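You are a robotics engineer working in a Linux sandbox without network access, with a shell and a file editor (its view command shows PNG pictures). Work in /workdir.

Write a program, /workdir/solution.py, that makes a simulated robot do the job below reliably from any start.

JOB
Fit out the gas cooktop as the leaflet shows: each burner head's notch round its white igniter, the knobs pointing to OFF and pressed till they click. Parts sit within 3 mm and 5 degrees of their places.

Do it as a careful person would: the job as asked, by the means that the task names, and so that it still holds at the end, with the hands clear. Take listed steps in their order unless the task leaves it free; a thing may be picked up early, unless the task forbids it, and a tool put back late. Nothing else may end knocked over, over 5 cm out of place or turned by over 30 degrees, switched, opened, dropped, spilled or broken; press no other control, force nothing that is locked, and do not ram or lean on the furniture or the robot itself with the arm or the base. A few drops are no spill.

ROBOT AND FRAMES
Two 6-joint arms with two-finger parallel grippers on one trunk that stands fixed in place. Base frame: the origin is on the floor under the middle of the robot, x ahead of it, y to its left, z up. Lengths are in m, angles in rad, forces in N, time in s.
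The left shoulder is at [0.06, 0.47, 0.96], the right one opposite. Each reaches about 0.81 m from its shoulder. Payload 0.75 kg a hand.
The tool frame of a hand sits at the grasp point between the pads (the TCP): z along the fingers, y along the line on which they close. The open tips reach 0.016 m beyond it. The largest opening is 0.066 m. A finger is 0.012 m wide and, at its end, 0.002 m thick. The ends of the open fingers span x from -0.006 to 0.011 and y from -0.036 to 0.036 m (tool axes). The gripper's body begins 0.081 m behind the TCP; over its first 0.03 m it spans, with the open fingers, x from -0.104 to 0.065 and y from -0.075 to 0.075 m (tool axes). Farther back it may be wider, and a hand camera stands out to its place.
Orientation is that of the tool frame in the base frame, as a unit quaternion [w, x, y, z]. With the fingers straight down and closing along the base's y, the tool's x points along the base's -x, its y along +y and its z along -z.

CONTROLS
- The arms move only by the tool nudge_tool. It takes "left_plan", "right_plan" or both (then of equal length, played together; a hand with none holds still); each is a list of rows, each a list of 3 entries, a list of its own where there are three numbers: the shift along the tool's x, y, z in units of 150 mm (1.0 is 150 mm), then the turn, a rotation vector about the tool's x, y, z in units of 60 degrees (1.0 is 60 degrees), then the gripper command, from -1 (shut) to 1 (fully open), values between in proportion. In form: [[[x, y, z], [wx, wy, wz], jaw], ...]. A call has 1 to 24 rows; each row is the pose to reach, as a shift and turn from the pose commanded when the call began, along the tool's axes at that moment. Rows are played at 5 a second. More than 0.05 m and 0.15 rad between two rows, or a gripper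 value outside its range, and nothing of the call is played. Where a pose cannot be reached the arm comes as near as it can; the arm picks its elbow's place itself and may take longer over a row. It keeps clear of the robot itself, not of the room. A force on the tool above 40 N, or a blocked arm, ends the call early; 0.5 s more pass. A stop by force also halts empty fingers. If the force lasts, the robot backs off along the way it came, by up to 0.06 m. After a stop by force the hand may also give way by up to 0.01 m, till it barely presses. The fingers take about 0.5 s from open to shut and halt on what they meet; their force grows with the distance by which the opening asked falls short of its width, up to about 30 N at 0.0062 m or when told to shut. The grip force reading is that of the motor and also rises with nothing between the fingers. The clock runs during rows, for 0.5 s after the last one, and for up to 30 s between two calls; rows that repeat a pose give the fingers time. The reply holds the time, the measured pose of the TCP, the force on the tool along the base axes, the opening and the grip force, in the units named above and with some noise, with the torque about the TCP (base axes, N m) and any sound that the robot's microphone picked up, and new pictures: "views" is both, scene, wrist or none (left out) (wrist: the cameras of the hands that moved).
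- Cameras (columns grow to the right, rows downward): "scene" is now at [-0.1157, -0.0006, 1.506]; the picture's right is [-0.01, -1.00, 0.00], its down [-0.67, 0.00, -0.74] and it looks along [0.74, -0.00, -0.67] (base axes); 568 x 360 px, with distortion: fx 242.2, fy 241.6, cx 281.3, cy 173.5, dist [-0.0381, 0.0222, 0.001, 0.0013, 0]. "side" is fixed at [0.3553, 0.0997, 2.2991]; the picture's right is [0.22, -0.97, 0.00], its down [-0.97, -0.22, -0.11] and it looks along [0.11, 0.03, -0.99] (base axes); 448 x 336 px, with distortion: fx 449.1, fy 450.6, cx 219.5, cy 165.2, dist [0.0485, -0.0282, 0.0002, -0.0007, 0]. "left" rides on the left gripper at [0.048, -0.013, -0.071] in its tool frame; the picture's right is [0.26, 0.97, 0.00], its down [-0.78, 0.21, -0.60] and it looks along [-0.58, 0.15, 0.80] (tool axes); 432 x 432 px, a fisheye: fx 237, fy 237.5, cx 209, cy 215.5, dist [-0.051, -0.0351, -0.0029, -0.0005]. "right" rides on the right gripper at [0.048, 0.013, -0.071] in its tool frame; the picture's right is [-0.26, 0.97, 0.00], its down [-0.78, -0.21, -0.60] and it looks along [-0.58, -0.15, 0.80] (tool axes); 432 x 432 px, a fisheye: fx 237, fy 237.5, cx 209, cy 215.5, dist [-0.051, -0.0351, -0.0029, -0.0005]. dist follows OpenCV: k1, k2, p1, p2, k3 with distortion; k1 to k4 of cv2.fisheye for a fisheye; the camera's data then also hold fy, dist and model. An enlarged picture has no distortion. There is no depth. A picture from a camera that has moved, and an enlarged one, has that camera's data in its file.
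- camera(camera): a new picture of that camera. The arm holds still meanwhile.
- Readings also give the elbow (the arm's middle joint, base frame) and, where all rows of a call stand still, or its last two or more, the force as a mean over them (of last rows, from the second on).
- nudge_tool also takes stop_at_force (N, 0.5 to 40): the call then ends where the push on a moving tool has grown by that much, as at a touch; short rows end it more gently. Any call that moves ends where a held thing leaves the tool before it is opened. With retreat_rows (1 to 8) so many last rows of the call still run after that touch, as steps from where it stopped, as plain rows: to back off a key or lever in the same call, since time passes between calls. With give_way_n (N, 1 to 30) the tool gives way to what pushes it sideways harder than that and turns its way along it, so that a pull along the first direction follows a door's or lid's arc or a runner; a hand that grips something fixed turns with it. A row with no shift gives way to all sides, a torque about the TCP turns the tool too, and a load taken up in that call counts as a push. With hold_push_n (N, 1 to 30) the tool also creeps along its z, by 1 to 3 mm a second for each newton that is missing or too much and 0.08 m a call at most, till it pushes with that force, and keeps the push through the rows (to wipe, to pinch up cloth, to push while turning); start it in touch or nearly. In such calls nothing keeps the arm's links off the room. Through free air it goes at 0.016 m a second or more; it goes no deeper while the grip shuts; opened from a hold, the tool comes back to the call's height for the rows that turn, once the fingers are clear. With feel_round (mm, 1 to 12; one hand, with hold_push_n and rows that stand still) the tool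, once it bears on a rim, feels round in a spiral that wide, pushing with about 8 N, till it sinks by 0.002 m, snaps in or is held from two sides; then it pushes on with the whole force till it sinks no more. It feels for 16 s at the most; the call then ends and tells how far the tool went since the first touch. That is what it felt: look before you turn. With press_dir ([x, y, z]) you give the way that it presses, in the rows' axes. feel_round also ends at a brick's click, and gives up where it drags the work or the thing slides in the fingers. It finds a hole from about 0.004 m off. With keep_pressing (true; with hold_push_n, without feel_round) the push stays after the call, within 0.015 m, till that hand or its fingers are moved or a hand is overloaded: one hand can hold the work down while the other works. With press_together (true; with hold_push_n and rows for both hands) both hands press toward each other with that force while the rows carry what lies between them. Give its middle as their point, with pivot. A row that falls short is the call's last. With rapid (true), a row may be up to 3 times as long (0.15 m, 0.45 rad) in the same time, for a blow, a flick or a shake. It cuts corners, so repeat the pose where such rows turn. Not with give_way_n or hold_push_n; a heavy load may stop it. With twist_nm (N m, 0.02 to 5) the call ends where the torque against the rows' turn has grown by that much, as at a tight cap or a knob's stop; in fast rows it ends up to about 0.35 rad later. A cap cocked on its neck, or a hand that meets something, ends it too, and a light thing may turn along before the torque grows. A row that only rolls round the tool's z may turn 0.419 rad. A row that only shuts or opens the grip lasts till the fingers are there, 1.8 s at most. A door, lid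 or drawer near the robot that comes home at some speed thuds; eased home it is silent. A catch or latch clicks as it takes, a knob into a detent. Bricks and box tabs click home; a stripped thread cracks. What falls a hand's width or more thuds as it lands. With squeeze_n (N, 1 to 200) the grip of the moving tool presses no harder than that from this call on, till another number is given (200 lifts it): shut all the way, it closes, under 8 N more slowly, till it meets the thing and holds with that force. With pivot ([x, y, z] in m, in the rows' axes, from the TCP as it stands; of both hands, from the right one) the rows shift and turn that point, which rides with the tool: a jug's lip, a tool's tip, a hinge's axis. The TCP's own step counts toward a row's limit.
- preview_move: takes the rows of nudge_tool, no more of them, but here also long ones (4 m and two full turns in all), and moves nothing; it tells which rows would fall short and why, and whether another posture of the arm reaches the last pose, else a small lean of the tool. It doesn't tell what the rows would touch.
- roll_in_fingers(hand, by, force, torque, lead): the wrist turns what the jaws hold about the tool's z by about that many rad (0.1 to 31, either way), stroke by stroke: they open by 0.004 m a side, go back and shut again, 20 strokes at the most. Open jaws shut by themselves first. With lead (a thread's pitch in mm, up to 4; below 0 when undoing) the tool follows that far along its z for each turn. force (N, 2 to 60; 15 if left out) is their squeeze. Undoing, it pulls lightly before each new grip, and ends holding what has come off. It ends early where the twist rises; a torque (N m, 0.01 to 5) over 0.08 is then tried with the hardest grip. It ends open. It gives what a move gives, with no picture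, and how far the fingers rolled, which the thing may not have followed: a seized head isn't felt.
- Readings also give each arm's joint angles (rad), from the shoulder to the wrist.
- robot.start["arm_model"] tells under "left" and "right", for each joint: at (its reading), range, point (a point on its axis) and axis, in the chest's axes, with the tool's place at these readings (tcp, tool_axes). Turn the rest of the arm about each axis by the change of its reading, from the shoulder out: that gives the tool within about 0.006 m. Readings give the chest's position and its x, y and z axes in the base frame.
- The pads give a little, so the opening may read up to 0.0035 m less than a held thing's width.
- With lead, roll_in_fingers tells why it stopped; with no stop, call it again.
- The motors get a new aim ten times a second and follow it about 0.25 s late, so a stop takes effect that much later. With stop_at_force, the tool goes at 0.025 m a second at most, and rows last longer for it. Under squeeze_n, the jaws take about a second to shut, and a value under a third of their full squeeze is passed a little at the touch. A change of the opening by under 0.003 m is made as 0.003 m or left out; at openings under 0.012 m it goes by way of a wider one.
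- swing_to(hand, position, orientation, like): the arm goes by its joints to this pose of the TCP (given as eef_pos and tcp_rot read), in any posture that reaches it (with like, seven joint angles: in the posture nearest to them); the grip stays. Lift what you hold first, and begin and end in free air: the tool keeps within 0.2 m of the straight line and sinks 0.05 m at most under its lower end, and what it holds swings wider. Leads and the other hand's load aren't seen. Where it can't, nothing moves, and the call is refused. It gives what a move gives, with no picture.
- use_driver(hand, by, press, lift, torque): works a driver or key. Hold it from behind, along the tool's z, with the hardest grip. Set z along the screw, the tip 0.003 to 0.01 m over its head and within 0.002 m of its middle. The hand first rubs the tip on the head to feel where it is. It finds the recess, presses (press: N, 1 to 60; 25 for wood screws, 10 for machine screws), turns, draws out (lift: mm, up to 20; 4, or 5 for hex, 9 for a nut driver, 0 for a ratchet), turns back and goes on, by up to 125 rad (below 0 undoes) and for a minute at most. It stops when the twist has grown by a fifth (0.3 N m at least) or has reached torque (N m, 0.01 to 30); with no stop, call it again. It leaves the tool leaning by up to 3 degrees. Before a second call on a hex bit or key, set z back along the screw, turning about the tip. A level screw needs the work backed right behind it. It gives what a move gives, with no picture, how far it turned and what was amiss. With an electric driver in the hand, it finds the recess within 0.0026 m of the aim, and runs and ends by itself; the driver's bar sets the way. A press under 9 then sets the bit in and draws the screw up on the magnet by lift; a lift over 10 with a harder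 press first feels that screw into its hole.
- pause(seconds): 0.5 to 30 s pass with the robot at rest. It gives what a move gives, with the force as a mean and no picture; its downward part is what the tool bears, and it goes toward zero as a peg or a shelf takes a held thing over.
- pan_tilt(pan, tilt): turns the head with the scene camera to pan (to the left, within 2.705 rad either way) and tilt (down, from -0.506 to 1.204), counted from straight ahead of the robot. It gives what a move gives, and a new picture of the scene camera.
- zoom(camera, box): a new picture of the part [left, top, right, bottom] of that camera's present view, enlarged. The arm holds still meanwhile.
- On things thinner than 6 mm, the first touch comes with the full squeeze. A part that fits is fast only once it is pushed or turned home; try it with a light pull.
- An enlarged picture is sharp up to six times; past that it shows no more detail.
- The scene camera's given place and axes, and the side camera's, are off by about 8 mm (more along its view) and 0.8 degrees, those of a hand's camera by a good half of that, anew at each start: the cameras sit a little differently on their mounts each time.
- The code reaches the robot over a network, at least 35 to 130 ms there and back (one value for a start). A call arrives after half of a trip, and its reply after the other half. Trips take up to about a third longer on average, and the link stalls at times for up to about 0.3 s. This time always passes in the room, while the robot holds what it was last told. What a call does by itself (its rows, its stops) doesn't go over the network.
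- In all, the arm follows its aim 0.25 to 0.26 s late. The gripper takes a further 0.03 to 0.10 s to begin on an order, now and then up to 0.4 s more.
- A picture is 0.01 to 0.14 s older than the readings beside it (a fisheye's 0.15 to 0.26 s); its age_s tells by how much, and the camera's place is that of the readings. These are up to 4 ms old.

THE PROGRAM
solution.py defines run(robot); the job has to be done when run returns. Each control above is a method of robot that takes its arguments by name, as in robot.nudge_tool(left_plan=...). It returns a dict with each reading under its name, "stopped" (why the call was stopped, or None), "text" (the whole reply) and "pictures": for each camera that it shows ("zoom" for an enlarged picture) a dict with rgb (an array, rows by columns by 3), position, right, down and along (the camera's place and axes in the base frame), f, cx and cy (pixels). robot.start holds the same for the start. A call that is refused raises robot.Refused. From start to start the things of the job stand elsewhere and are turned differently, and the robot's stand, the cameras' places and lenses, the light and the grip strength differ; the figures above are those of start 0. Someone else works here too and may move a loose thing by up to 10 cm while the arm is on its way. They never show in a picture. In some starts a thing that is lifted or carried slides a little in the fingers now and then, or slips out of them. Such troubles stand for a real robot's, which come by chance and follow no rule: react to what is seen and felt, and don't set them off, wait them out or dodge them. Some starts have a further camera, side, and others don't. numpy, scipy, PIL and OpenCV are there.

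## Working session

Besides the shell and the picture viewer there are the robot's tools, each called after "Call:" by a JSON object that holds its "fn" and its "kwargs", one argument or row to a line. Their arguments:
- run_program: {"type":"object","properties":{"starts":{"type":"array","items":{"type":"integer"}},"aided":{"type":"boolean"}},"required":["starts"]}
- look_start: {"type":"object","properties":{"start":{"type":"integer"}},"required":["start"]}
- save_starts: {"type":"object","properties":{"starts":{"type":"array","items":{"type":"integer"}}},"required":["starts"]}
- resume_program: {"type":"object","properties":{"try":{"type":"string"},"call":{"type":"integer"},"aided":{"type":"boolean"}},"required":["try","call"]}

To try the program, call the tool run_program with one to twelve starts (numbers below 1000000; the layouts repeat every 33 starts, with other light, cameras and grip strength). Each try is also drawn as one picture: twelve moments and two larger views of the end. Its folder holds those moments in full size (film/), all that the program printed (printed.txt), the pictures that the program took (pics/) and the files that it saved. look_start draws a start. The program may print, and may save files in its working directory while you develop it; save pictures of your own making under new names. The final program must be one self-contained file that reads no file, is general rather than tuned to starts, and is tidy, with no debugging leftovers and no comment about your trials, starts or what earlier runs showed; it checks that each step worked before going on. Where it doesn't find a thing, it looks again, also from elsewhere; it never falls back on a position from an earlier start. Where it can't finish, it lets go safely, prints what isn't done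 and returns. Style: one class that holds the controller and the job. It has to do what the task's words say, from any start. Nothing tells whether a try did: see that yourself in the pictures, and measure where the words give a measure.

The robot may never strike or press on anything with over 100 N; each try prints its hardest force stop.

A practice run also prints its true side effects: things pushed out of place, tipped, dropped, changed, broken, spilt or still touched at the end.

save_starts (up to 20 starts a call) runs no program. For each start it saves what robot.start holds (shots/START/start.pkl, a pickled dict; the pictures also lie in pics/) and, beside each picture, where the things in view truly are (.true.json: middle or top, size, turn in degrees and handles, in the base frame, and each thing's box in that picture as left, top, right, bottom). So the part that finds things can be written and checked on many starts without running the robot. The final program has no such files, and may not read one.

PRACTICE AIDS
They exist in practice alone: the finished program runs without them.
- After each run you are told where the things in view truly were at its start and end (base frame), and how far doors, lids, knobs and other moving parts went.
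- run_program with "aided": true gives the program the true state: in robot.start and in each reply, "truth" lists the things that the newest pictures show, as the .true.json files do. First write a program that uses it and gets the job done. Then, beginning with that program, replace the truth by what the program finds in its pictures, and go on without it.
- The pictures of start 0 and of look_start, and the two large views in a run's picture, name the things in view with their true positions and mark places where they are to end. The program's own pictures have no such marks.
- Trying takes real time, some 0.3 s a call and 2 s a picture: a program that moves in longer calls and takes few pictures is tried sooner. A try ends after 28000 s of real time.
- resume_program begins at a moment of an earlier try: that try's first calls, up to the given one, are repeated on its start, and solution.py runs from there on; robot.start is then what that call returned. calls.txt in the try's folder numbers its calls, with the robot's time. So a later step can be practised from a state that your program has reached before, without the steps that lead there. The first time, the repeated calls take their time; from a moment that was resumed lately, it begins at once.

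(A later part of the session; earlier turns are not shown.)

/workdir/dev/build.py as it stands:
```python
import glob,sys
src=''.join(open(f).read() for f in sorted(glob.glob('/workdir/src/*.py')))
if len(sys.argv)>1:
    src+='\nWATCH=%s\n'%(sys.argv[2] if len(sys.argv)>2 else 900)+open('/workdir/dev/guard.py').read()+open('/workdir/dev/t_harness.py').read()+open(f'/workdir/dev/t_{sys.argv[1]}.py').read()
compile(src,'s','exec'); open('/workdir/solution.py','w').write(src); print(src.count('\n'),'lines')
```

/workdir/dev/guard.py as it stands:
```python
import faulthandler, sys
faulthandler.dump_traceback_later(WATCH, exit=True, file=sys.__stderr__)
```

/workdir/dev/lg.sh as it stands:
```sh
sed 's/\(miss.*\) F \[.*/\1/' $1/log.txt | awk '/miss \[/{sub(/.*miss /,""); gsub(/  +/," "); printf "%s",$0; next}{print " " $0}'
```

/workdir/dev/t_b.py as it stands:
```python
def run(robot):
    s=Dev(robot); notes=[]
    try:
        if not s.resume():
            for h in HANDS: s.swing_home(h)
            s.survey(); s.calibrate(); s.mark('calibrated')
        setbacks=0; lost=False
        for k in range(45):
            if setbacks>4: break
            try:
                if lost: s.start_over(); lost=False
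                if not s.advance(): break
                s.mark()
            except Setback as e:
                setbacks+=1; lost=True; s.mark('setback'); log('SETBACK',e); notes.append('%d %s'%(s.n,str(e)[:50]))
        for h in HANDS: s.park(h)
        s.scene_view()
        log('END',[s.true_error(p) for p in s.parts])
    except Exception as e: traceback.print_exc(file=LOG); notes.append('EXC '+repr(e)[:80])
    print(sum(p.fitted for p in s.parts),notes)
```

```bash
cd /workdir; sh dev/lg.sh runs/035_start0 | cut -c1-200 | head -230
```

```text
 start 322.2 [0.5993, 0.2765, 0.8664] 85 /workdir/runs/035_start0
 resumed /workdir/runs/028_start0/state_194.pkl 0.0002828427124745682
 PLAN 6 grate left lean 17 cost 1.8 seat [648.2 566.3 740.5] [598.7 276.3 786.7]
 196  part grate [0.2 0.6 1.2 | 0.1 -0.1 0.2] sup 0.97 116
[-0.5 0.5 -0.6] 198  part grate [-0.1 -0.4 -0.1 | 0.1 -0.1 -0.0] sup 0.97 89
[-0.5 0.3 -1.7] 202  held [-0.1 0.2 0.0 | -0.4 0.0 -0.4] sup 0.90 52 tilt 0.4 op 0.0067
 202 LIFTED grip vs plan [-0.9 0.2 -1.9 | -0.3 0.1 -0.1]
 204  held [0.2 -0.1 0.1 | -0.0 0.2 -0.0] sup 0.72 42 tilt 0.2 op 0.0067
 204  hob [0.1 0.8 -0.1 | 0.2 0.1 0.1] sup 1.00 65
[-0.4 1.9 1.7] 206  held [0.2 -0.0 0.1 | -0.0 0.2 0.0] sup 0.74 43 tilt 0.1 op 0.0067
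 206  hob [0.4 -0.1 -0.5 | 0.1 0.1 0.2] sup 0.97 64
[0.4 0.9 1.7][-1.1 1.6 -0.2][ 1.6 -1.4 0.5][ 0.5 -0.6 1. ] 211  lower [0.4 -0.5 8.3 | 0.2 -0.0 -0.1] -> [1.4 -0.6 1.2 | 0.2 -0.3 -0.1] F [2.1, -0.2, 0.1]
 211 INSERT grate True [1.4 -0.6 1.2 | 0.2 -0.3 -0.1] TRUE (1.0 0.0 0.5 tilt 0 yaw 0)
 212  relax [2.1, -0.2, 0.1] -> [2.3, -1.5, -7.5] [-0.4 0.3 -0.1 | -0.0 0.1 0.1]
 216  hob [-0.1 -0.2 0.4 | 0.1 0.1 -0.1] sup 0.86 49
 216  part grate [0.7 0.1 -0.6 | 0.3 -0.3 0.0] sup 0.82 84
 216 INSPECT grate ok [0.7 0.1 -0.6 | 0.3 -0.3 0.0] TRUE (1.0 0.0 -0.5 tilt 0 yaw 0)
 === MARK 216  t 352.0 cpu 2
 PLAN tow [470.9 113.9 786.7] [-29.5  25.5   0. ]
 218  hob [0.1 -0.3 -0.1 | 0.2 -0.1 -0.1] sup 0.85 84
[ 1.3 -0.5 0.4] 222  relax [18.1, -15.9, -8.9] -> [-0.7, 0.9, -3.0] [0.1 -0.1 0.0 | -0.0 0.0 -0.0]
 229 SURVEY [-21.7 12.4 0.0 | 0.0 0.0 -5.3] missing []
 === MARK 229  t 368.9 cpu 19
 PLAN 7 grate right lean 45 cost 37.5 pass_over [ 658.7 -258.7  740.7] [380.    0.  826.7]
 231  part grate [0.3 1.4 -0.3 | -0.0 -0.0 0.1] sup 1.00 134
[-0.8 0.4 -0.3] 233  part grate [0.0 0.3 -0.5 | -0.0 0.0 0.1] sup 0.91 106
[ 0.3 0.8 -0.4] 237  held [-0.4 -0.2 -0.2 | 0.2 -0.2 -0.3] sup 0.73 55 tilt 0.2 op 0.0067
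 237 LIFTED grip vs plan [-0.2 -0.2 -1.1 | 0.2 -0.2 -0.2]
 240  held [0.2 -0.0 0.1 | -0.0 0.1 0.1] sup 0.58 44 tilt 0.2 op 0.0067
 === MARK 240  t 404.4 cpu 20
 PLAN 7 grate left lean 35 cost 8.2 seat [374.8   0.7 824.8] [565.9  50.8 786.7]
 243  part grate [0.7 -2.7 -1.0 | 0.0 0.1 -0.2] sup 0.91 136
[-1.4 -0.9 -0.1] 245  part grate [-0.6 -0.3 -0.2 | -0.1 -0.1 0.0] sup 0.82 82
[ 1. -0.7 -0.1][-0.2 0.8 -2.1] 256  held [0.4 0.1 -0.4 | -0.2 0.8 -0.3] sup 0.72 54 tilt 1.5 op 0.0067
 256 LIFTED grip vs plan [-2.0 0.1 -1.9 | -0.1 0.7 -0.1]
 259  held [2.3 -0.1 -0.1 | 0.1 2.2 0.0] sup 0.73 55 tilt 2.4 op 0.0067
 259  hob [0.4 1.6 0.0 | 0.4 -0.1 0.0] sup 0.95 98
[ 0.1 -1.2 1.8] 261  held [0.1 0.0 -0.0 | 0.0 0.1 0.0] sup 0.70 53 tilt 0.3 op 0.0067
 261  hob [-0.1 -0.0 -0.0 | 0.5 -0.2 0.2] sup 1.00 93
[ 0.2 -0.8 1.9][ 0.3 -0.4 1.8] 264  lower [0.1 -0.2 9.1 | -0.0 -0.1 -0.2] -> [0.1 0.6 -1.0 | 0.0 -0.2 -0.1] F [1.5, -1.5, -0.1]
 264 INSERT grate True [-0.0 -0.6 -1.0 | -0.0 0.2 -0.1] TRUE (-0.6 -0.1 0.5 tilt 0 yaw 0)
 265  relax [1.5, -1.5, -0.1] -> [2.7, -2.9, 0.3] [-0.2 -0.1 -0.2 | -0.1 -0.0 -0.1]
 269  hob [0.0 -0.7 0.5 | 0.3 -0.0 -0.4] sup 0.83 29
 269  part grate [0.6 1.5 -1.5 | 0.3 0.0 0.1] sup 0.81 97
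 269 INSPECT grate ok [-0.4 -1.5 -1.5 | -0.3 -0.1 0.1] TRUE (-0.6 -0.1 -0.5 tilt 0 yaw 0)
 === MARK 269  t 448.1 cpu 21
 PLAN 8 bezel left lean 0 cost 1.4 seat [368.6 462.7 740.8] [454.7 226.3 786.7]
 272  part bezel [-1.0 -0.2 3.1 | 0.0 -0.0 -0.0] sup 0.81 84
[ 0.4 -0.5 2. ] 274  part bezel [-0.1 -0.1 -0.7 | 0.0 0.0 -0.0] sup 0.79 82
[-0.9 -0.9 1.8][-0.2 0. 0.9] 279  held [-0.4 -0.2 0.4 | -0.3 -0.3 -0.0] sup 0.68 64 tilt 0.3 op 0.0474
 279 LIFTED grip vs plan [-2.8 -0.2 -0.3 | -0.3 -0.6 0.3]
 281  held [-0.0 0.1 0.0 | -0.2 0.4 -0.0] sup 0.80 75 tilt 0.6 op 0.0474
 281  hob [0.1 -0.6 0.7 | 0.0 -0.0 0.2] sup 0.82 57
[ 1.2 -0.6 1.1] 283  held [0.3 -0.1 -0.4 | -0.4 -0.2 -0.0] sup 0.77 72 tilt 0.6 op 0.0474
 283  hob [0.1 -0.4 -0.1 | 0.2 0.1 0.2] sup 0.84 56
[ 0.3 -0.2 0.7] 285  lower [0.3 -0.2 9.7 | -0.2 -0.1 0.1] -> [1.9 -1.3 4.1 | -0.5 -0.6 0.2] F [0.8, -0.2, 9.5]
 286 INSERT bezel True [2.5 -0.2 1.1 | -0.1 -1.0 0.2] TRUE (2.6 -1.3 4.0 tilt 10 yaw 0)
 287  relax [-1.6, 1.3, 8.4] -> [3.2, -2.6, -0.3] [-0.1 -0.1 -0.3 | 0.1 0.1 -0.0]
 291  hob [-0.6 -0.1 0.3 | 0.2 -0.1 -0.2] sup 0.73 85
 291  part bezel [1.4 -1.4 4.2 | 5.3 7.6 -0.5] sup 0.87 90
 291 INSPECT bezel BAD [1.9 -0.3 4.2 | -0.0 9.2 -0.5] TRUE (2.6 -1.3 4.0 tilt 10 yaw 0)
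 === MARK 291  t 478.1 cpu 22
 PLAN 8 bezel left lean 0 cost 1.1 seat [455.5 223.6 790.9] [454.2 225.  786.7]
 293  part bezel [0.1 0.0 0.4 | 0.8 -1.2 -0.2] sup 0.83 86
[ 0.3 -0.9 1.7] 295  part bezel [-0.4 0.3 0.2 | 0.1 1.3 0.1] sup 0.85 88
[ 0.6 -0.8 1.8] 299  held [0.9 -0.0 0.1 | -0.2 -0.1 -0.0] sup 0.65 59 tilt 9.7 op 0.046
 299 LIFTED grip vs plan [-0.3 -0.0 -0.5 | -0.2 -0.5 0.1]
 301  held [0.4 -0.0 -0.4 | -0.0 -0.2 0.0] sup 0.77 71 tilt 0.2 op 0.046
 301  hob [0.5 0.5 0.2 | 0.1 -0.0 0.1] sup 0.85 56
[-0.1 0.2 0.5] 303  held [-0.2 0.0 0.1 | -0.2 0.5 -0.0] sup 0.80 72 tilt 0.4 op 0.046
 303  hob [-0.4 0.1 -0.1 | 0.0 -0.1 -0.1] sup 0.78 55
[-1.5 -0.9 0.7][0.4 0.4 0.6] 306  lower [0.4 0.4 9.6 | 0.1 0.2 -0.0] -> [0.3 -0.7 1.2 | -0.0 0.1 -0.1] F [0.6, 0.0, 6.4]
 306 INSERT bezel True [0.7 -0.3 1.2 | -0.1 0.0 -0.1] TRUE (0.5 -0.5 0.0 tilt 1 yaw 0)
 307  relax [0.6, 0.0, 6.4] -> [-1.1, 0.4, -0.6] [-0.6 0.3 0.0 | 0.1 0.2 0.1]
 311  hob [-0.2 -0.7 0.0 | 0.3 -0.1 0.1] sup 0.72 89
 311  part bezel [-0.5 0.3 1.1 | -0.5 -1.9 -0.0] sup 0.78 74
 311 INSPECT bezel ok [-0.6 -0.2 1.1 | 1.1 -1.6 0.0] TRUE (-0.5 0.4 0.0 tilt 0 yaw 0)
 === MARK 311  t 502.3 cpu 24
 PLAN 9 bezel right lean 9 cost 5.3 put_down [ 461.2 -169.2  740.9] [350.   20.  740.7]
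 315  part bezel [-0.4 0.1 2.2 | -0.0 -0.0 0.0] sup 0.88 91
[ 0.3 -0.3 1.4] 317  part bezel [-0.2 0.1 -1.1 | -0.0 -0.0 -0.0] sup 0.85 88
[-0.1 -0.4 1.5] 321  held [-0.5 0.2 0.5 | 0.1 -0.7 -0.1] sup 0.94 87 tilt 0.1 op 0.0469
 321 LIFTED grip vs plan [-1.1 0.2 0.4 | 0.3 -0.4 0.0]
 323  held [-0.1 -0.1 0.1 | 0.1 -0.2 -0.1] sup 0.94 87 tilt 0.3 op 0.0469
[-0.2 -0.7 0.8] 325  lower [-0.2 -0.7 12.8 | 0.0 -0.3 0.3] -> [-0.1 -1.0 0.3 | -0.3 -0.0 0.2] F [-6.1, -10.5, 7.8]
 326  relax [-6.1, -10.5, 7.8] -> [2.3, 4.6, -1.1] [0.3 0.8 -0.1 | 0.1 -0.1 0.0]
 === MARK 329  t 533.6 cpu 26
 PLAN 9 bezel left lean 9 cost 1.4 seat [350.   20.  740.7] [445.5 135.2 786.7]
 334  part bezel [0.5 0.2 1.3 | 0.0 -0.0 0.0] sup 0.75 78
[0.5 0.4 1. ] 336  part bezel [0.2 -0.0 -1.1 | 0.0 0.0 0.0] sup 0.84 87
[ 1.4 -0.5 2.1][-0.9 0.4 -0.4] 341  held [-0.9 -0.2 0.6 | -0.1 -0.5 0.1] sup 0.90 83 tilt 0.2 op 0.0467
 341 LIFTED grip vs plan [-1.9 -0.2 -1.2 | 0.0 -0.6 0.3]
 343  held [-0.4 0.1 0.4 | 0.0 -0.0 -0.0] sup 0.83 76 tilt 0.2 op 0.0467
 343  hob [0.9 1.1 -0.7 | 0.1 -0.2 0.1] sup 0.72 43
[-0.3 0.4 0.7] 345  held [0.1 -0.1 -0.2 | -0.1 0.1 0.0] sup 0.78 71 tilt 0.2 op 0.0467
 345  hob [-0.2 -0.4 -1.2 | 0.2 -0.0 -0.1] sup 0.70 41
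[0.1 0.1 0.5] 347  lower [0.1 0.1 9.5 | -0.2 0.1 0.4] -> [0.0 -0.3 0.2 | -0.1 0.1 0.3] F [1.6, -1.3, 6.6]
 347 INSERT bezel True [0.0 -0.3 0.2 | -0.1 0.1 0.3] TRUE (0.4 -0.8 0.0 tilt 0 yaw 0)
 348  relax [1.6, -1.3, 6.6] -> [0.4, -0.4, -2.0] [-0.1 -0.1 0.0 | 0.0 -0.0 -0.1]
 352  hob [0.0 -0.0 -0.3 | 0.2 -0.1 0.1] sup 0.70 64
 352  part bezel [-0.5 -0.4 0.9 | -0.3 -1.0 -0.1] sup 0.86 78
 352 INSPECT bezel ok [-0.4 -0.4 0.9 | -0.2 -1.0 -0.1] TRUE (0.4 -0.8 0.0 tilt 0 yaw 0)
 === MARK 352  t 568.9 cpu 27
 PLAN 10 knob left lean 0 cost 1.2 seat [462.3 456.7 740.5] [454.7 225.2 794.7]
 354  part knob [-1.1 0.1 0.5 | 0.0 -0.0 0.7] sup 0.91 67
[1. 0.1 1. ] 356  part knob [0.3 -0.0 -0.0 | -0.0 -0.0 -0.2] sup 0.91 66
[ 0.7 -0.8 2.1] 360  held [1.1 0.2 -0.0 | 0.0 0.8 -0.0] sup 0.95 56 tilt 0.9 op 0.0345
 360 LIFTED grip vs plan [-0.6 0.2 1.2 | -0.1 0.8 0.3]
 362  held [0.2 -0.1 -0.0 | 0.2 0.4 -0.1] sup 0.86 50 tilt 0.3 op 0.0345
 362  hob [-0.6 0.6 -0.5 | 0.3 -0.1 -0.0] sup 0.68 42
[ 0.5 -0.4 1.5] 364  held [-0.0 -0.0 0.0 | 0.0 0.1 0.0] sup 0.85 50 tilt 0.3 op 0.0345
 364  hob [0.0 -0.3 -0.7 | 0.3 -0.1 -0.1] sup 0.74 45
[-0.2 0. 1.5] 366  lower [-0.2 0.0 25.5 | -0.1 -0.1 0.1] -> [0.5 -0.3 1.3 | -0.2 -0.1 0.2] F [-0.4, 1.1, 8.3]
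 370 TEXT heard: snap
 370 INSERT knob True [0.9 0.5 -1.7 | -0.1 -0.6 0.1] TRUE (-0.5 0.4 0.5 tilt 0 yaw 0)
 371  relax [-3.6, 3.1, 21.6] -> [0.5, 1.3, -3.0] [-0.5 -0.0 -0.8 | -0.0 0.1 -0.1]
 375  hob [0.1 0.0 -0.2 | 0.3 0.0 -0.1] sup 0.74 52
 375  part knob [-0.4 -0.0 0.1 | -0.4 0.6 1.3] sup 0.86 63
 375 INSPECT knob ok [-0.4 -0.1 0.1 | -0.5 0.6 1.3] TRUE (-0.5 0.4 0.5 tilt 0 yaw 0)
 === MARK 375  t 598.3 cpu 29
 PLAN 11 knob left lean 0 cost 1.3 seat [366.7 155.  740.5] [445.8 136.4 794.7]
 379  part knob [9.9 9.7 0.0 | 0.0 0.0 -51.0] sup 0.04 3
 === MARK 379 setback t 611.6 cpu 29
 SETBACK the knob is not where it was
 386 SURVEY [0.1 -0.6 0.0 | 0.0 0.0 0.0] missing []
 PLAN 11 knob left lean 0 cost 1.5 seat [380.8 212.  740.5] [445.9 135.7 794.7]
 389  part knob [-1.1 -0.1 0.0 | -0.0 0.0 1.5] sup 0.79 58
[ 1.2 -0.4 2. ] 391  part knob [-0.1 0.2 -0.7 | 0.0 -0.0 0.3] sup 0.86 62
[ 0.2 -0.5 1.9] 395  held [0.3 -0.1 -0.3 | 0.2 0.9 0.3] sup 0.81 47 tilt 0.9 op 0.0343
 395 LIFTED grip vs plan [-0.0 -0.1 1.3 | 0.4 0.8 0.5]
 398  held [0.4 0.1 -0.0 | -0.1 0.3 0.4] sup 0.85 50 tilt 0.6 op 0.0343
 398  hob [0.2 -0.1 -0.0 | 0.4 0.1 0.0] sup 0.86 73
[0.7 0.2 1.2] 400  held [-0.1 -0.0 0.1 | 0.0 -0.1 -0.0] sup 0.85 50 tilt 0.3 op 0.0343
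 400  hob [0.3 0.4 -0.2 | 0.4 -0.1 -0.0] sup 0.88 68
[ 0.2 -0.2 2.1] 402  lower [0.2 -0.2 26.1 | -0.2 -0.2 -0.1] -> [1.3 -0.6 0.9 | -0.3 -0.4 0.0] F [2.2, -2.3, 6.4]
 406 TEXT heard: snap
 406 INSERT knob True [1.2 0.1 -1.0 | -0.3 -0.5 0.0] TRUE (0.3 0.2 0.5 tilt 2 yaw 0)
 407  relax [-2.7, 4.3, 20.0] -> [0.1, -0.3, -2.1] [-0.9 -0.3 0.1 | 0.0 0.2 -0.0]
 411  hob [-0.3 -0.0 0.3 | 0.4 -0.0 0.0] sup 0.80 85
 411  part knob [-0.3 -0.0 -0.1 | 0.0 0.6 0.4] sup 0.89 65
 411 INSPECT knob ok [-0.3 -0.0 -0.1 | -0.1 0.6 0.4] TRUE (-0.7 0.1 0.5 tilt 0 yaw 0)
 === MARK 411  t 656.4 cpu 32
 END ['(1.9 -0.9 0.0 tilt 0 yaw 0)', '(0.4 0.0 0.0 tilt 0 yaw 0)', '(-0.1 -1.1 0.0 tilt 0 yaw 0)', '(-0.5 -1.1 0.0 tilt 0 yaw -2)', '(-0.2 -0.1 -0.0 tilt 0 yaw 0)', '(0.5 -1.0 -0.0 tilt 0 yaw 0)', '(0
```

```bash
cd /workdir
python3 dev/build.py b 6000
```

```text
1559 lines
```

Call:
{"fn": "run_program", "kwargs": {
  "starts": [1,3,4,5,7,16],
  "aided": true
}}

```text
start 1: the program ran to its end; ended at 683 s after 425 calls; force stops 0; side effects: none; picture: runs/036_start1/film.png
truly, at the start (base frame, m): gas cooktop middle [0.584, 0.212, 0.777], turned -95.0 degrees; drip ring middle [0.368, 0.68, 0.747], turned 33.0 degrees; large burner head middle [0.377, 0.02, 0.752], turned 89.0 degrees; large burner cap middle [0.375, 0.322, 0.747], turned -90.0 degrees; burner grate middle [0.601, 0.572, 0.765], turned 3.0 degrees; knob bezel middle [0.46, 0.526, 0.744], turned 73.0 degrees; drip ring middle [0.493, -0.246, 0.747], turned -80.0 degrees; small burner head middle [0.36, 0.407, 0.752], turned 42.0 degrees; small burner cap middle [0.368, 0.109, 0.747], turned -16.0 degrees; burner grate middle [0.688, -0.158, 0.765], turned 19.0 degrees; knob bezel middle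 [0.426, -0.115, 0.744], turned -64.0 degrees; control knob middle [0.363, 0.248, 0.752], turned -8.0 degrees; control knob middle [0.356, 0.18, 0.752], turned -29.0 degrees
truly, at the end (base frame, m): gas cooktop middle [0.575, 0.216, 0.777], turned -96.0 degrees; drip ring middle [0.618, 0.33, 0.793], turned 24.0 degrees; large burner head middle [0.617, 0.329, 0.804], turned -96.0 degrees; large burner cap middle [0.618, 0.329, 0.817], turned 157.0 degrees; burner grate middle [0.617, 0.33, 0.811], turned -6.0 degrees; knob bezel middle [0.482, 0.272, 0.79], turned 51.0 degrees; drip ring middle [0.592, 0.095, 0.793], turned -92.0 degrees; small burner head middle [0.59, 0.095, 0.804], turned -98.0 degrees; small burner cap middle [0.59, 0.096, 0.817], turned -67.0 degrees; burner grate middle [0.59, 0.095, 0.811], turned 174.0 degrees; knob bezel middle [0.472, 0.182, 0.79], turned 40.0 degrees; control knob middle [0.481, 0.272, 0.807], turned -96.0 degrees; control knob middle [0.471, 0.182, 0.807], turned -97.0 degrees
12 []

start 3: the program ran to its end; ended at 376 s after 211 calls; force stops 0; side effects: none; picture: runs/036_start3/film.png
truly, at the start (base frame, m): gas cooktop middle [0.58, 0.128, 0.777], turned -98.0 degrees; drip ring middle [0.455, 0.604, 0.747], turned -22.0 degrees; large burner head middle [0.356, -0.025, 0.752], turned 176.0 degrees; large burner cap middle [0.356, 0.294, 0.747], turned -60.0 degrees; burner grate middle [0.726, 0.505, 0.765], turned 152.0 degrees; knob bezel middle [0.454, 0.458, 0.744], turned -67.0 degrees; drip ring middle [0.412, -0.272, 0.747], turned -134.0 degrees; small burner head middle [0.332, 0.449, 0.752], turned -102.0 degrees; small burner cap middle [0.375, 0.048, 0.747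], turned -90.0 degrees; burner grate middle [0.633, -0.241, 0.765], turned 99.0 degrees; knob bezel middle [0.346, -0.106, 0.744], turned 20.0 degrees; control knob middle [0.356, 0.196, 0.752], turned 151.0 degrees; control knob middle [0.348, 0.121, 0.752], turned 160.0 degrees
truly, at the end (base frame, m): gas cooktop middle [0.58, 0.128, 0.777], turned -98.0 degrees; drip ring middle [0.625, 0.241, 0.793], turned -111.0 degrees; large burner head middle [0.624, 0.241, 0.804], turned -98.0 degrees; large burner cap middle [0.624, 0.24, 0.817], turned -157.0 degrees; burner grate middle [0.726, 0.505, 0.765], turned 152.0 degrees; knob bezel middle [0.454, 0.458, 0.744], turned -67.0 degrees; drip ring middle [0.593, 0.008, 0.793], turned -31.0 degrees; small burner head middle [0.593, 0.007, 0.804], turned -98.0 degrees; small burner cap middle [0.434, 0.016, 0.793], turned -100.0 degrees; burner grate middle [0.633, -0.241, 0.765], turned 99.0 degrees; knob bezel middle [0.346, -0.106, 0.744], turned 20.0 degrees; control knob middle [0.356, 0.196, 0.752], turned 151.0 degrees; control knob middle [0.348, 0.121, 0.752], turned 160.0 degrees
5 ['187 stopped in row 8 (left hand): the held thing left ', '195 the small burner cap is out of reach', '199 the small burner cap is out of reach', '203 the small burner cap is out of reach', '207 the small burner cap is out of reach']

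start 4: the program ran to its end; ended at 475 s after 270 calls; force stops 2, the hardest at 40 N; side effects: none; picture: runs/036_start4/film.png
truly, at the start (base frame, m): gas cooktop middle [0.583, 0.192, 0.777], turned 91.0 degrees; drip ring middle [0.448, 0.655, 0.747], turned -23.0 degrees; large burner head middle [0.362, -0.035, 0.752], turned -76.0 degrees; large burner cap middle [0.375, 0.272, 0.747], turned -90.0 degrees; burner grate middle [0.67, 0.581, 0.765], turned 79.0 degrees; knob bezel middle [0.329, 0.518, 0.744], turned -84.0 degrees; drip ring middle [0.44, -0.309, 0.747], turned 35.0 degrees; small burner head middle [0.357, 0.364, 0.752], turned 140.0 degrees; small burner cap middle [0.375, 0.048, 0.747], turned -90.0 degrees; burner grate middle [0.684, -0.255, 0.765], turned -112.0 degrees; knob bezel middle [0.417, -0.117, 0.744], turned 110.0 degrees; control knob middle [0.377, 0.179, 0.752], turned -4.0 degrees; control knob middle [0.346, 0.116, 0.752], turned 99.0 degrees
truly, at the end (base frame, m): gas cooktop middle [0.584, 0.192, 0.777], turned 91.0 degrees; drip ring middle [0.554, 0.308, 0.793], turned -85.0 degrees; large burner head middle [0.559, 0.074, 0.804], turned 92.0 degrees; large burner cap middle [0.375, 0.272, 0.747], turned -90.0 degrees; burner grate middle [0.67, 0.581, 0.765], turned 79.0 degrees; knob bezel middle [0.329, 0.518, 0.744], turned -84.0 degrees; drip ring middle [0.559, 0.074, 0.793], turned 137.0 degrees; small burner head middle [0.55, 0.31, 0.81], turned 102.0 degrees; small burner cap middle [0.546, 0.312, 0.822], turned -38.0 degrees; burner grate middle [0.684, -0.255, 0.765], turned -112.0 degrees; knob bezel middle [0.417, -0.117, 0.744], turned 110.0 degrees; control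 knob middle [0.377, 0.179, 0.752], turned -4.0 degrees; control knob middle [0.346, 0.116, 0.752], turned 99.0 degrees
4 ['225 stopped in row 3 (left hand): the force on the too', '231 stopped in row 6 (left hand): the force on the too', '258 the small burner cap is out of reach', '262 the small burner cap is out of reach', '266 the small burner cap is out of reach']

start 5: the program ran to its end; ended at 1036 s after 600 calls; force stops 0; side effects: none; picture: runs/036_start5/film.png
truly, at the start (base frame, m): gas cooktop middle [0.645, 0.111, 0.777], turned -93.0 degrees; drip ring middle [0.45, 0.546, 0.747], turned -96.0 degrees; large burner head middle [0.406, -0.096, 0.752], turned 14.0 degrees; large burner cap middle [0.436, 0.298, 0.747], turned -85.0 degrees; burner grate middle [0.662, 0.58, 0.765], turned -43.0 degrees; knob bezel middle [0.445, 0.4, 0.744], turned -121.0 degrees; drip ring middle [0.489, -0.351, 0.747], turned -30.0 degrees; small burner head middle [0.572, 0.414, 0.752], turned -85.0 degrees; small burner cap middle [0.509, -0.203, 0.747], turned -69.0 degrees; burner grate middle [0.747, -0.295, 0.765], turned -93.0 degrees; knob bezel middle [0.414, -0.191, 0.744], turned -86.0 degrees; control knob middle [0.406, 0.022, 0.752], turned 57.0 degrees; control knob middle [0.423, 0.114, 0.752], turned 95.0 degrees
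truly, at the end (base frame, m): gas cooktop middle [0.627, 0.128, 0.777], turned -96.0 degrees; drip ring middle [0.667, 0.241, 0.793], turned 152.0 degrees; large burner head middle [0.666, 0.242, 0.804], turned -96.0 degrees; large burner cap middle [0.666, 0.241, 0.817], turned -166.0 degrees; burner grate middle [0.666, 0.241, 0.811], turned -96.0 degrees; knob bezel middle [0.532, 0.183, 0.79], turned -127.0 degrees; drip ring middle [0.641, 0.009, 0.793], turned 78.0 degrees; small burner head middle [0.642, 0.008, 0.804], turned -95.0 degrees; small burner cap middle [0.641, 0.008, 0.817], turned -120.0 degrees; burner grate middle [0.64, 0.008, 0.811], turned 84.0 degrees; knob bezel middle [0.523, 0.094, 0.79], turned 55.0 degrees; control knob middle [0.532, 0.183, 0.807], turned -96.0 degrees; control knob middle [0.522, 0.094, 0.807], turned -96.0 degrees
12 ['96 the large burner head is not where it was', '318 the fingers missed the cooktop']

start 7: the program ran to its end; ended at 546 s after 331 calls; force stops 0; side effects: none; picture: runs/036_start7/film.png
truly, at the start (base frame, m): gas cooktop middle [0.581, 0.202, 0.777], turned -87.0 degrees; drip ring middle [0.439, 0.727, 0.747], turned 173.0 degrees; large burner head middle [0.361, -0.022, 0.752], turned -4.0 degrees; large burner cap middle [0.38, 0.339, 0.747], turned -83.0 degrees; burner grate middle [0.729, 0.636, 0.765], turned -40.0 degrees; knob bezel middle [0.537, 0.488, 0.744], turned -132.0 degrees; drip ring middle [0.48, -0.307, 0.747], turned 53.0 degrees; small burner head middle [0.357, 0.487, 0.752], turned -6.0 degrees; small burner cap middle [0.384, 0.07, 0.747], turned -60.0 degrees; burner grate middle [0.705, -0.203, 0.765], turned -91.0 degrees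; knob bezel middle [0.554, -0.09, 0.744], turned -65.0 degrees; control knob middle [0.383, 0.241, 0.752], turned -170.0 degrees; control knob middle [0.409, -0.107, 0.752], turned -174.0 degrees
truly, at the end (base frame, m): gas cooktop middle [0.562, 0.212, 0.777], turned -91.0 degrees; drip ring middle [0.594, 0.329, 0.793], turned 97.0 degrees; large burner head middle [0.593, 0.329, 0.804], turned -93.0 degrees; large burner cap middle [0.593, 0.329, 0.817], turned 157.0 degrees; burner grate middle [0.593, 0.329, 0.811], turned -91.0 degrees; knob bezel middle [0.537, 0.488, 0.744], turned -132.0 degrees; drip ring middle [0.59, 0.093, 0.793], turned 24.0 degrees; small burner head middle [0.589, 0.093, 0.804], turned -92.0 degrees; small burner cap middle [0.589, 0.093, 0.817], turned -106.0 degrees; burner grate middle [0.588, 0.093, 0.811], turned 89.0 degrees; knob bezel middle [0.568, -0.161, 0.744], turned -70.0 degrees; control knob middle [0.383, 0.241, 0.752], turned -170.0 degrees; control knob middle [0.409, -0.107, 0.752], turned -174.0 degrees
8 ['308 the bezel is out of reach', '315 the bezel is out of reach', '319 the bezel is out of reach', '323 the bezel is out of reach', '327 the bezel is out of reach']

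start 16: the program ran to its end; ended at 808 s after 468 calls; force stops 0; side effects: hob bezel small on the floor; picture: runs/036_start16/film.png
truly, at the start (base frame, m): gas cooktop middle [0.632, 0.104, 0.777], turned 96.0 degrees; drip ring middle [0.516, 0.622, 0.747], turned -52.0 degrees; large burner head middle [0.398, -0.106, 0.752], turned 0.0 degrees; large burner cap middle [0.416, 0.231, 0.747], turned -82.0 degrees; burner grate middle [0.785, 0.497, 0.765], turned 120.0 degrees; knob bezel middle [0.412, 0.356, 0.744], turned 148.0 degrees; drip ring middle [0.47, -0.331, 0.747], turned -95.0 degrees; small burner head middle [0.598, 0.455, 0.752], turned -157.0 degrees; small burner cap middle [0.424, 0.012, 0.747], turned -88.0 degrees; burner grate middle [0.726, -0.304, 0.765], turned -137.0 degrees; knob bezel middle [0.398, -0.205, 0.744], turned -90.0 degrees; control knob middle [0.401, 0.139, 0.752], turned 149.0 degrees; control knob middle [0.425, 0.076, 0.752], turned 20.0 degrees
truly, at the end (base frame, m): gas cooktop middle [0.523, 0.15, 0.777], turned 115.0 degrees; drip ring middle [0.449, 0.246, 0.793], turned -45.0 degrees; large burner head middle [0.547, 0.032, 0.804], turned 115.0 degrees; large burner cap middle [0.548, 0.032, 0.817], turned 18.0 degrees; burner grate middle [0.447, 0.247, 0.811], turned 115.0 degrees; knob bezel middle [0.594, 0.234, 0.79], turned -81.0 degrees; drip ring middle [0.548, 0.032, 0.793], turned 15.0 degrees; small burner head middle [0.448, 0.246, 0.804], turned 115.0 degrees; small burner cap middle [0.449, 0.245, 0.817], turned -65.0 degrees; burner grate middle [0.548, 0.032, 0.811], turned -65.0 degrees; knob bezel middle [0.542, -0.079, 0.005], turned -105.0 degrees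; control knob middle [0.502, 0.529, 0.752], turned -150.0 degrees; control knob middle [0.462, 0.49, 0.752], turned -118.0 degrees
9 ['305 the fingers missed the cooktop', '449 the bezel is not where it was', '456 the bezel is out of reach', '460 the bezel is out of reach', '464 the bezel is out of reach']
```

```bash
cd /workdir; for d in runs/036_start*; do echo $d; grep -h -E "INSPECT.*BAD|INSERT.*False|SETBACK|STOP|SURVEY|Error" $d/log.txt | cut -c1-150; done
```

```text
runs/036_start1
7 SURVEY False missing []
245 SURVEY [-7.6 4.1 0.0 | 0.0 0.0 -1.8] missing []
351 INSERT bezel False [-0.9 -2.4 5.6 | -0.8 0.1 -0.3] TRUE (2.8 1.6 5.0 tilt 8 yaw 0)
runs/036_start16
7 SURVEY False missing []
136 SURVEY [-41.9 23.5 0.0 | 0.0 0.0 7.5] missing []
156 INSERT large burner head False [2.3 0.9 8.7 | 0.6 -0.4 0.1] TRUE (-1.9 -0.8 10.0 tilt 2 yaw -1)
195 INSERT small burner cap False [1.2 -0.7 4.0 | -0.2 -0.3 0.0] TRUE (-1.5 1.1 -0.0 tilt 0 yaw 0)
300 SURVEY [-30.1 7.7 0.0 | 0.0 0.0 6.6] missing []
SETBACK the fingers missed the cooktop
312 SURVEY [-0.2 0.0 0.0 | 0.0 0.0 0.1] missing []
327 SURVEY [-37.9 16.3 0.0 | 0.0 0.0 4.4] missing []
SETBACK the bezel is not where it was
456 SURVEY [-0.4 0.6 0.0 | 0.0 0.0 -0.0] missing []
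SETBACK the bezel is out of reach
460 SURVEY [0.1 0.0 0.0 | 0.0 0.0 0.0] missing []
SETBACK the bezel is out of reach
464 SURVEY [0.0 0.0 0.0 | 0.0 0.0 -0.0] missing []
SETBACK the bezel is out of reach
runs/036_start3
7 SURVEY False missing []
53 INSPECT drip ring BAD [1.6 -1.5 2.8 | 0.6 2.5 -0.0] TRUE (0.1 -2.0 3.0 tilt 2 yaw 0)
187 STOP stopped in row 8 (left hand): the held thing left the tool; the commanded pose is now the measured one
SETBACK stopped in row 8 (left hand): the held thing left the tool; the commanded pose is now the measured one
195 SURVEY [-0.3 0.1 0.0 | 0.0 0.0 -0.1] missing []
SETBACK the small burner cap is out of reach
199 SURVEY [-0.0 0.0 0.0 | 0.0 0.0 0.0] missing []
SETBACK the small burner cap is out of reach
203 SURVEY [-0.0 0.0 0.0 | 0.0 0.0 0.0] missing []
SETBACK the small burner cap is out of reach
207 SURVEY [0.0 0.0 0.0 | 0.0 0.0 -0.0] missing []
SETBACK the small burner cap is out of reach
runs/036_start4
7 SURVEY False missing []
154 INSERT small burner cap False [0.9 -1.6 5.2 | -0.3 -0.1 -0.0] TRUE (-1.0 1.5 6.0 tilt 1 yaw 0)
164 INSERT small burner cap False [0.7 -0.7 5.9 | -0.5 -0.3 -0.1] TRUE (-1.0 0.5 6.0 tilt 2 yaw 0)
174 INSERT small burner cap False [1.3 -2.3 5.4 | -0.5 -0.2 -0.1] TRUE (-1.0 1.5 6.0 tilt 3 yaw 0)
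186 INSERT small burner cap False [1.5 -2.6 5.5 | -0.6 -0.6 0.3] TRUE (-1.0 1.5 6.0 tilt 3 yaw 0)
191 INSPECT small burner cap BAD [1.8 -0.3 -2.3 | -5.8 -12.1 0.4] TRUE (2.0 0.5 -0.0 tilt 0 yaw 0)
209 INSERT small burner cap False [-0.2 -1.4 4.4 | -0.4 0.1 0.1] TRUE (2.9 -0.6 8.0 tilt 12 yaw 0)
219 INSERT small burner cap False [-0.4 1.0 4.9 | -0.0 0.1 -0.1] TRUE (4.9 -0.6 6.0 tilt 16 yaw 0)
225 STOP stopped in row 3 (left hand): the force on the tool passed its limit at 40 N (the readings are from after the stop); the commanded pose is no
SETBACK stopped in row 3 (left hand): the force on the tool passed its limit at 40 N (the readings are from after the stop); the commanded pose is now
231 STOP stopped in row 6 (left hand): the force on the tool passed its limit at 40 N (the readings are from after the stop); the commanded pose is no
SETBACK stopped in row 6 (left hand): the force on the tool passed its limit at 40 N (the readings are from after the stop); the commanded pose is now
258 SURVEY [-0.1 0.1 0.0 | 0.0 0.0 0.0] missing []
SETBACK the small burner cap is out of reach
262 SURVEY [-0.1 -0.0 0.0 | 0.0 0.0 -0.0] missing []
SETBACK the small burner cap is out of reach
266 SURVEY [-0.0 -0.0 0.0 | 0.0 0.0 0.0] missing []
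SETBACK the small burner cap is out of reach
runs/036_start5
7 SURVEY False missing []
69 SURVEY [-42.4 26.5 0.0 | 0.0 0.0 -9.3] missing []
SETBACK the large burner head is not where it was
103 SURVEY [0.3 -1.9 0.0 | 0.0 0.0 -0.1] missing []
SETBACK the fingers missed the cooktop
325 SURVEY [0.4 0.3 0.0 | 0.0 0.0 0.0] missing []
339 SURVEY [-31.2 19.8 0.0 | 0.0 0.0 -6.7] missing []
426 INSPECT bezel BAD [-0.8 0.5 2.7 | -0.9 -0.6 0.0] TRUE (-0.3 -0.1 0.0 tilt 0 yaw 0)
490 INSERT bezel False [-4.2 -0.7 6.9 | -0.5 0.7 -0.1] TRUE (4.4 -0.5 6.0 tilt 2 yaw 0)
525 INSERT knob False [4.7 -1.7 10.4 | -0.5 -1.2 0.2] TRUE (2.9 -3.3 11.5 tilt 14 yaw 1)
536 INSERT knob False [6.7 -3.4 9.7 | -0.8 -1.8 0.0] TRUE (5.8 -5.4 11.5 tilt 23 yaw 1)
596 SURVEY [55.4 -28.2 0.0 | 0.0 0.0 12.8] missing []
runs/036_start7
7 SURVEY False missing []
142 INSERT small burner head False [-2.9 1.8 8.9 | 0.2 0.6 -0.1] TRUE (2.8 -0.8 9.0 tilt 3 yaw -1)
253 SURVEY [-18.4 9.6 0.0 | 0.0 0.0 -4.2] missing []
SETBACK the bezel is out of reach
315 SURVEY [0.4 -0.1 0.0 | 0.0 0.0 0.2] missing []
SETBACK the bezel is out of reach
319 SURVEY [-0.0 -0.0 0.0 | 0.0 0.0 0.0] missing []
SETBACK the bezel is out of reach
323 SURVEY [-0.0 -0.0 0.0 | 0.0 0.0 -0.0] missing []
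SETBACK the bezel is out of reach
327 SURVEY [-0.0 -0.0 0.0 | 0.0 0.0 0.0] missing []
SETBACK the bezel is out of reach
```

```bash
cd /workdir; ls; ls src dev runs | head -120; wc -l src/*.py dev/t_b.py dev/t_harness.py dev/build.py
```

```text
dev
lay.py
pics
runs
shots
solution.py
src
start0
dev:
ba1.py
ba2.py
base0.py
build.py
c1.py
c2.py
c3.py
c4.py
cal.pkl
cal.py
fing.pkl
fing.py
fr1.py
fr2.py
geo.py
geo2.py
geo3.py
geo4.py
geo5.py
guard.py
hb.py
kin1.py
kin2.py
lay2.py
lay3.py
ld.py
lg.sh
mock0.py
mont.py
off.py
plan1.py
plan2.py
poses.pkl
r1.py
r2.py
r3.py
reach.py
ri.py
ri2.py
src_ctx3
src_ctx5
st1.py
t_a.py
t_b.py
t_collect.py
t_fr.py
t_harness.py
t_start.py
v1.py
v2.py
vis0.py

runs:
002_start0
003_start0
004_start0
005_start0
006_start0
007_start0
008_start0
009_start0
010_start0
010_start12
010_start16
010_start3
010_start5
010_start6
011_start0
011_start12
011_start16
011_start3
011_start5
011_start6
012_start0
012_start16
012_start3
012_start5
013_start0
014_start0
015_start0
016_start0
017_start0
018_start0
019_start0
020_start1
020_start2
020_start7
021_start0
022_start0
023_start0
024_start0
024_start1
024_start2
024_start3
025_start0
026_start0
027_start0
028_start0
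028_start1
028_start2
028_start3
029_start0
030_start0
031_start0
032_start0
033_start3
034_start3
035_start0
036_start1
036_start16
036_start3
036_start4
036_start5
036_start7

src:
a_geom.py
b_vision.py
c_parts.py
  167 src/a_geom.py
  200 src/b_vision.py
  188 src/c_parts.py
  165 src/d_move.py
  305 src/e_see.py
  112 src/f_plan.py
  203 src/g_handle.py
  100 src/h_job.py
   20 dev/t_b.py
   95 dev/t_harness.py
    5 dev/build.py
 1560 total
```

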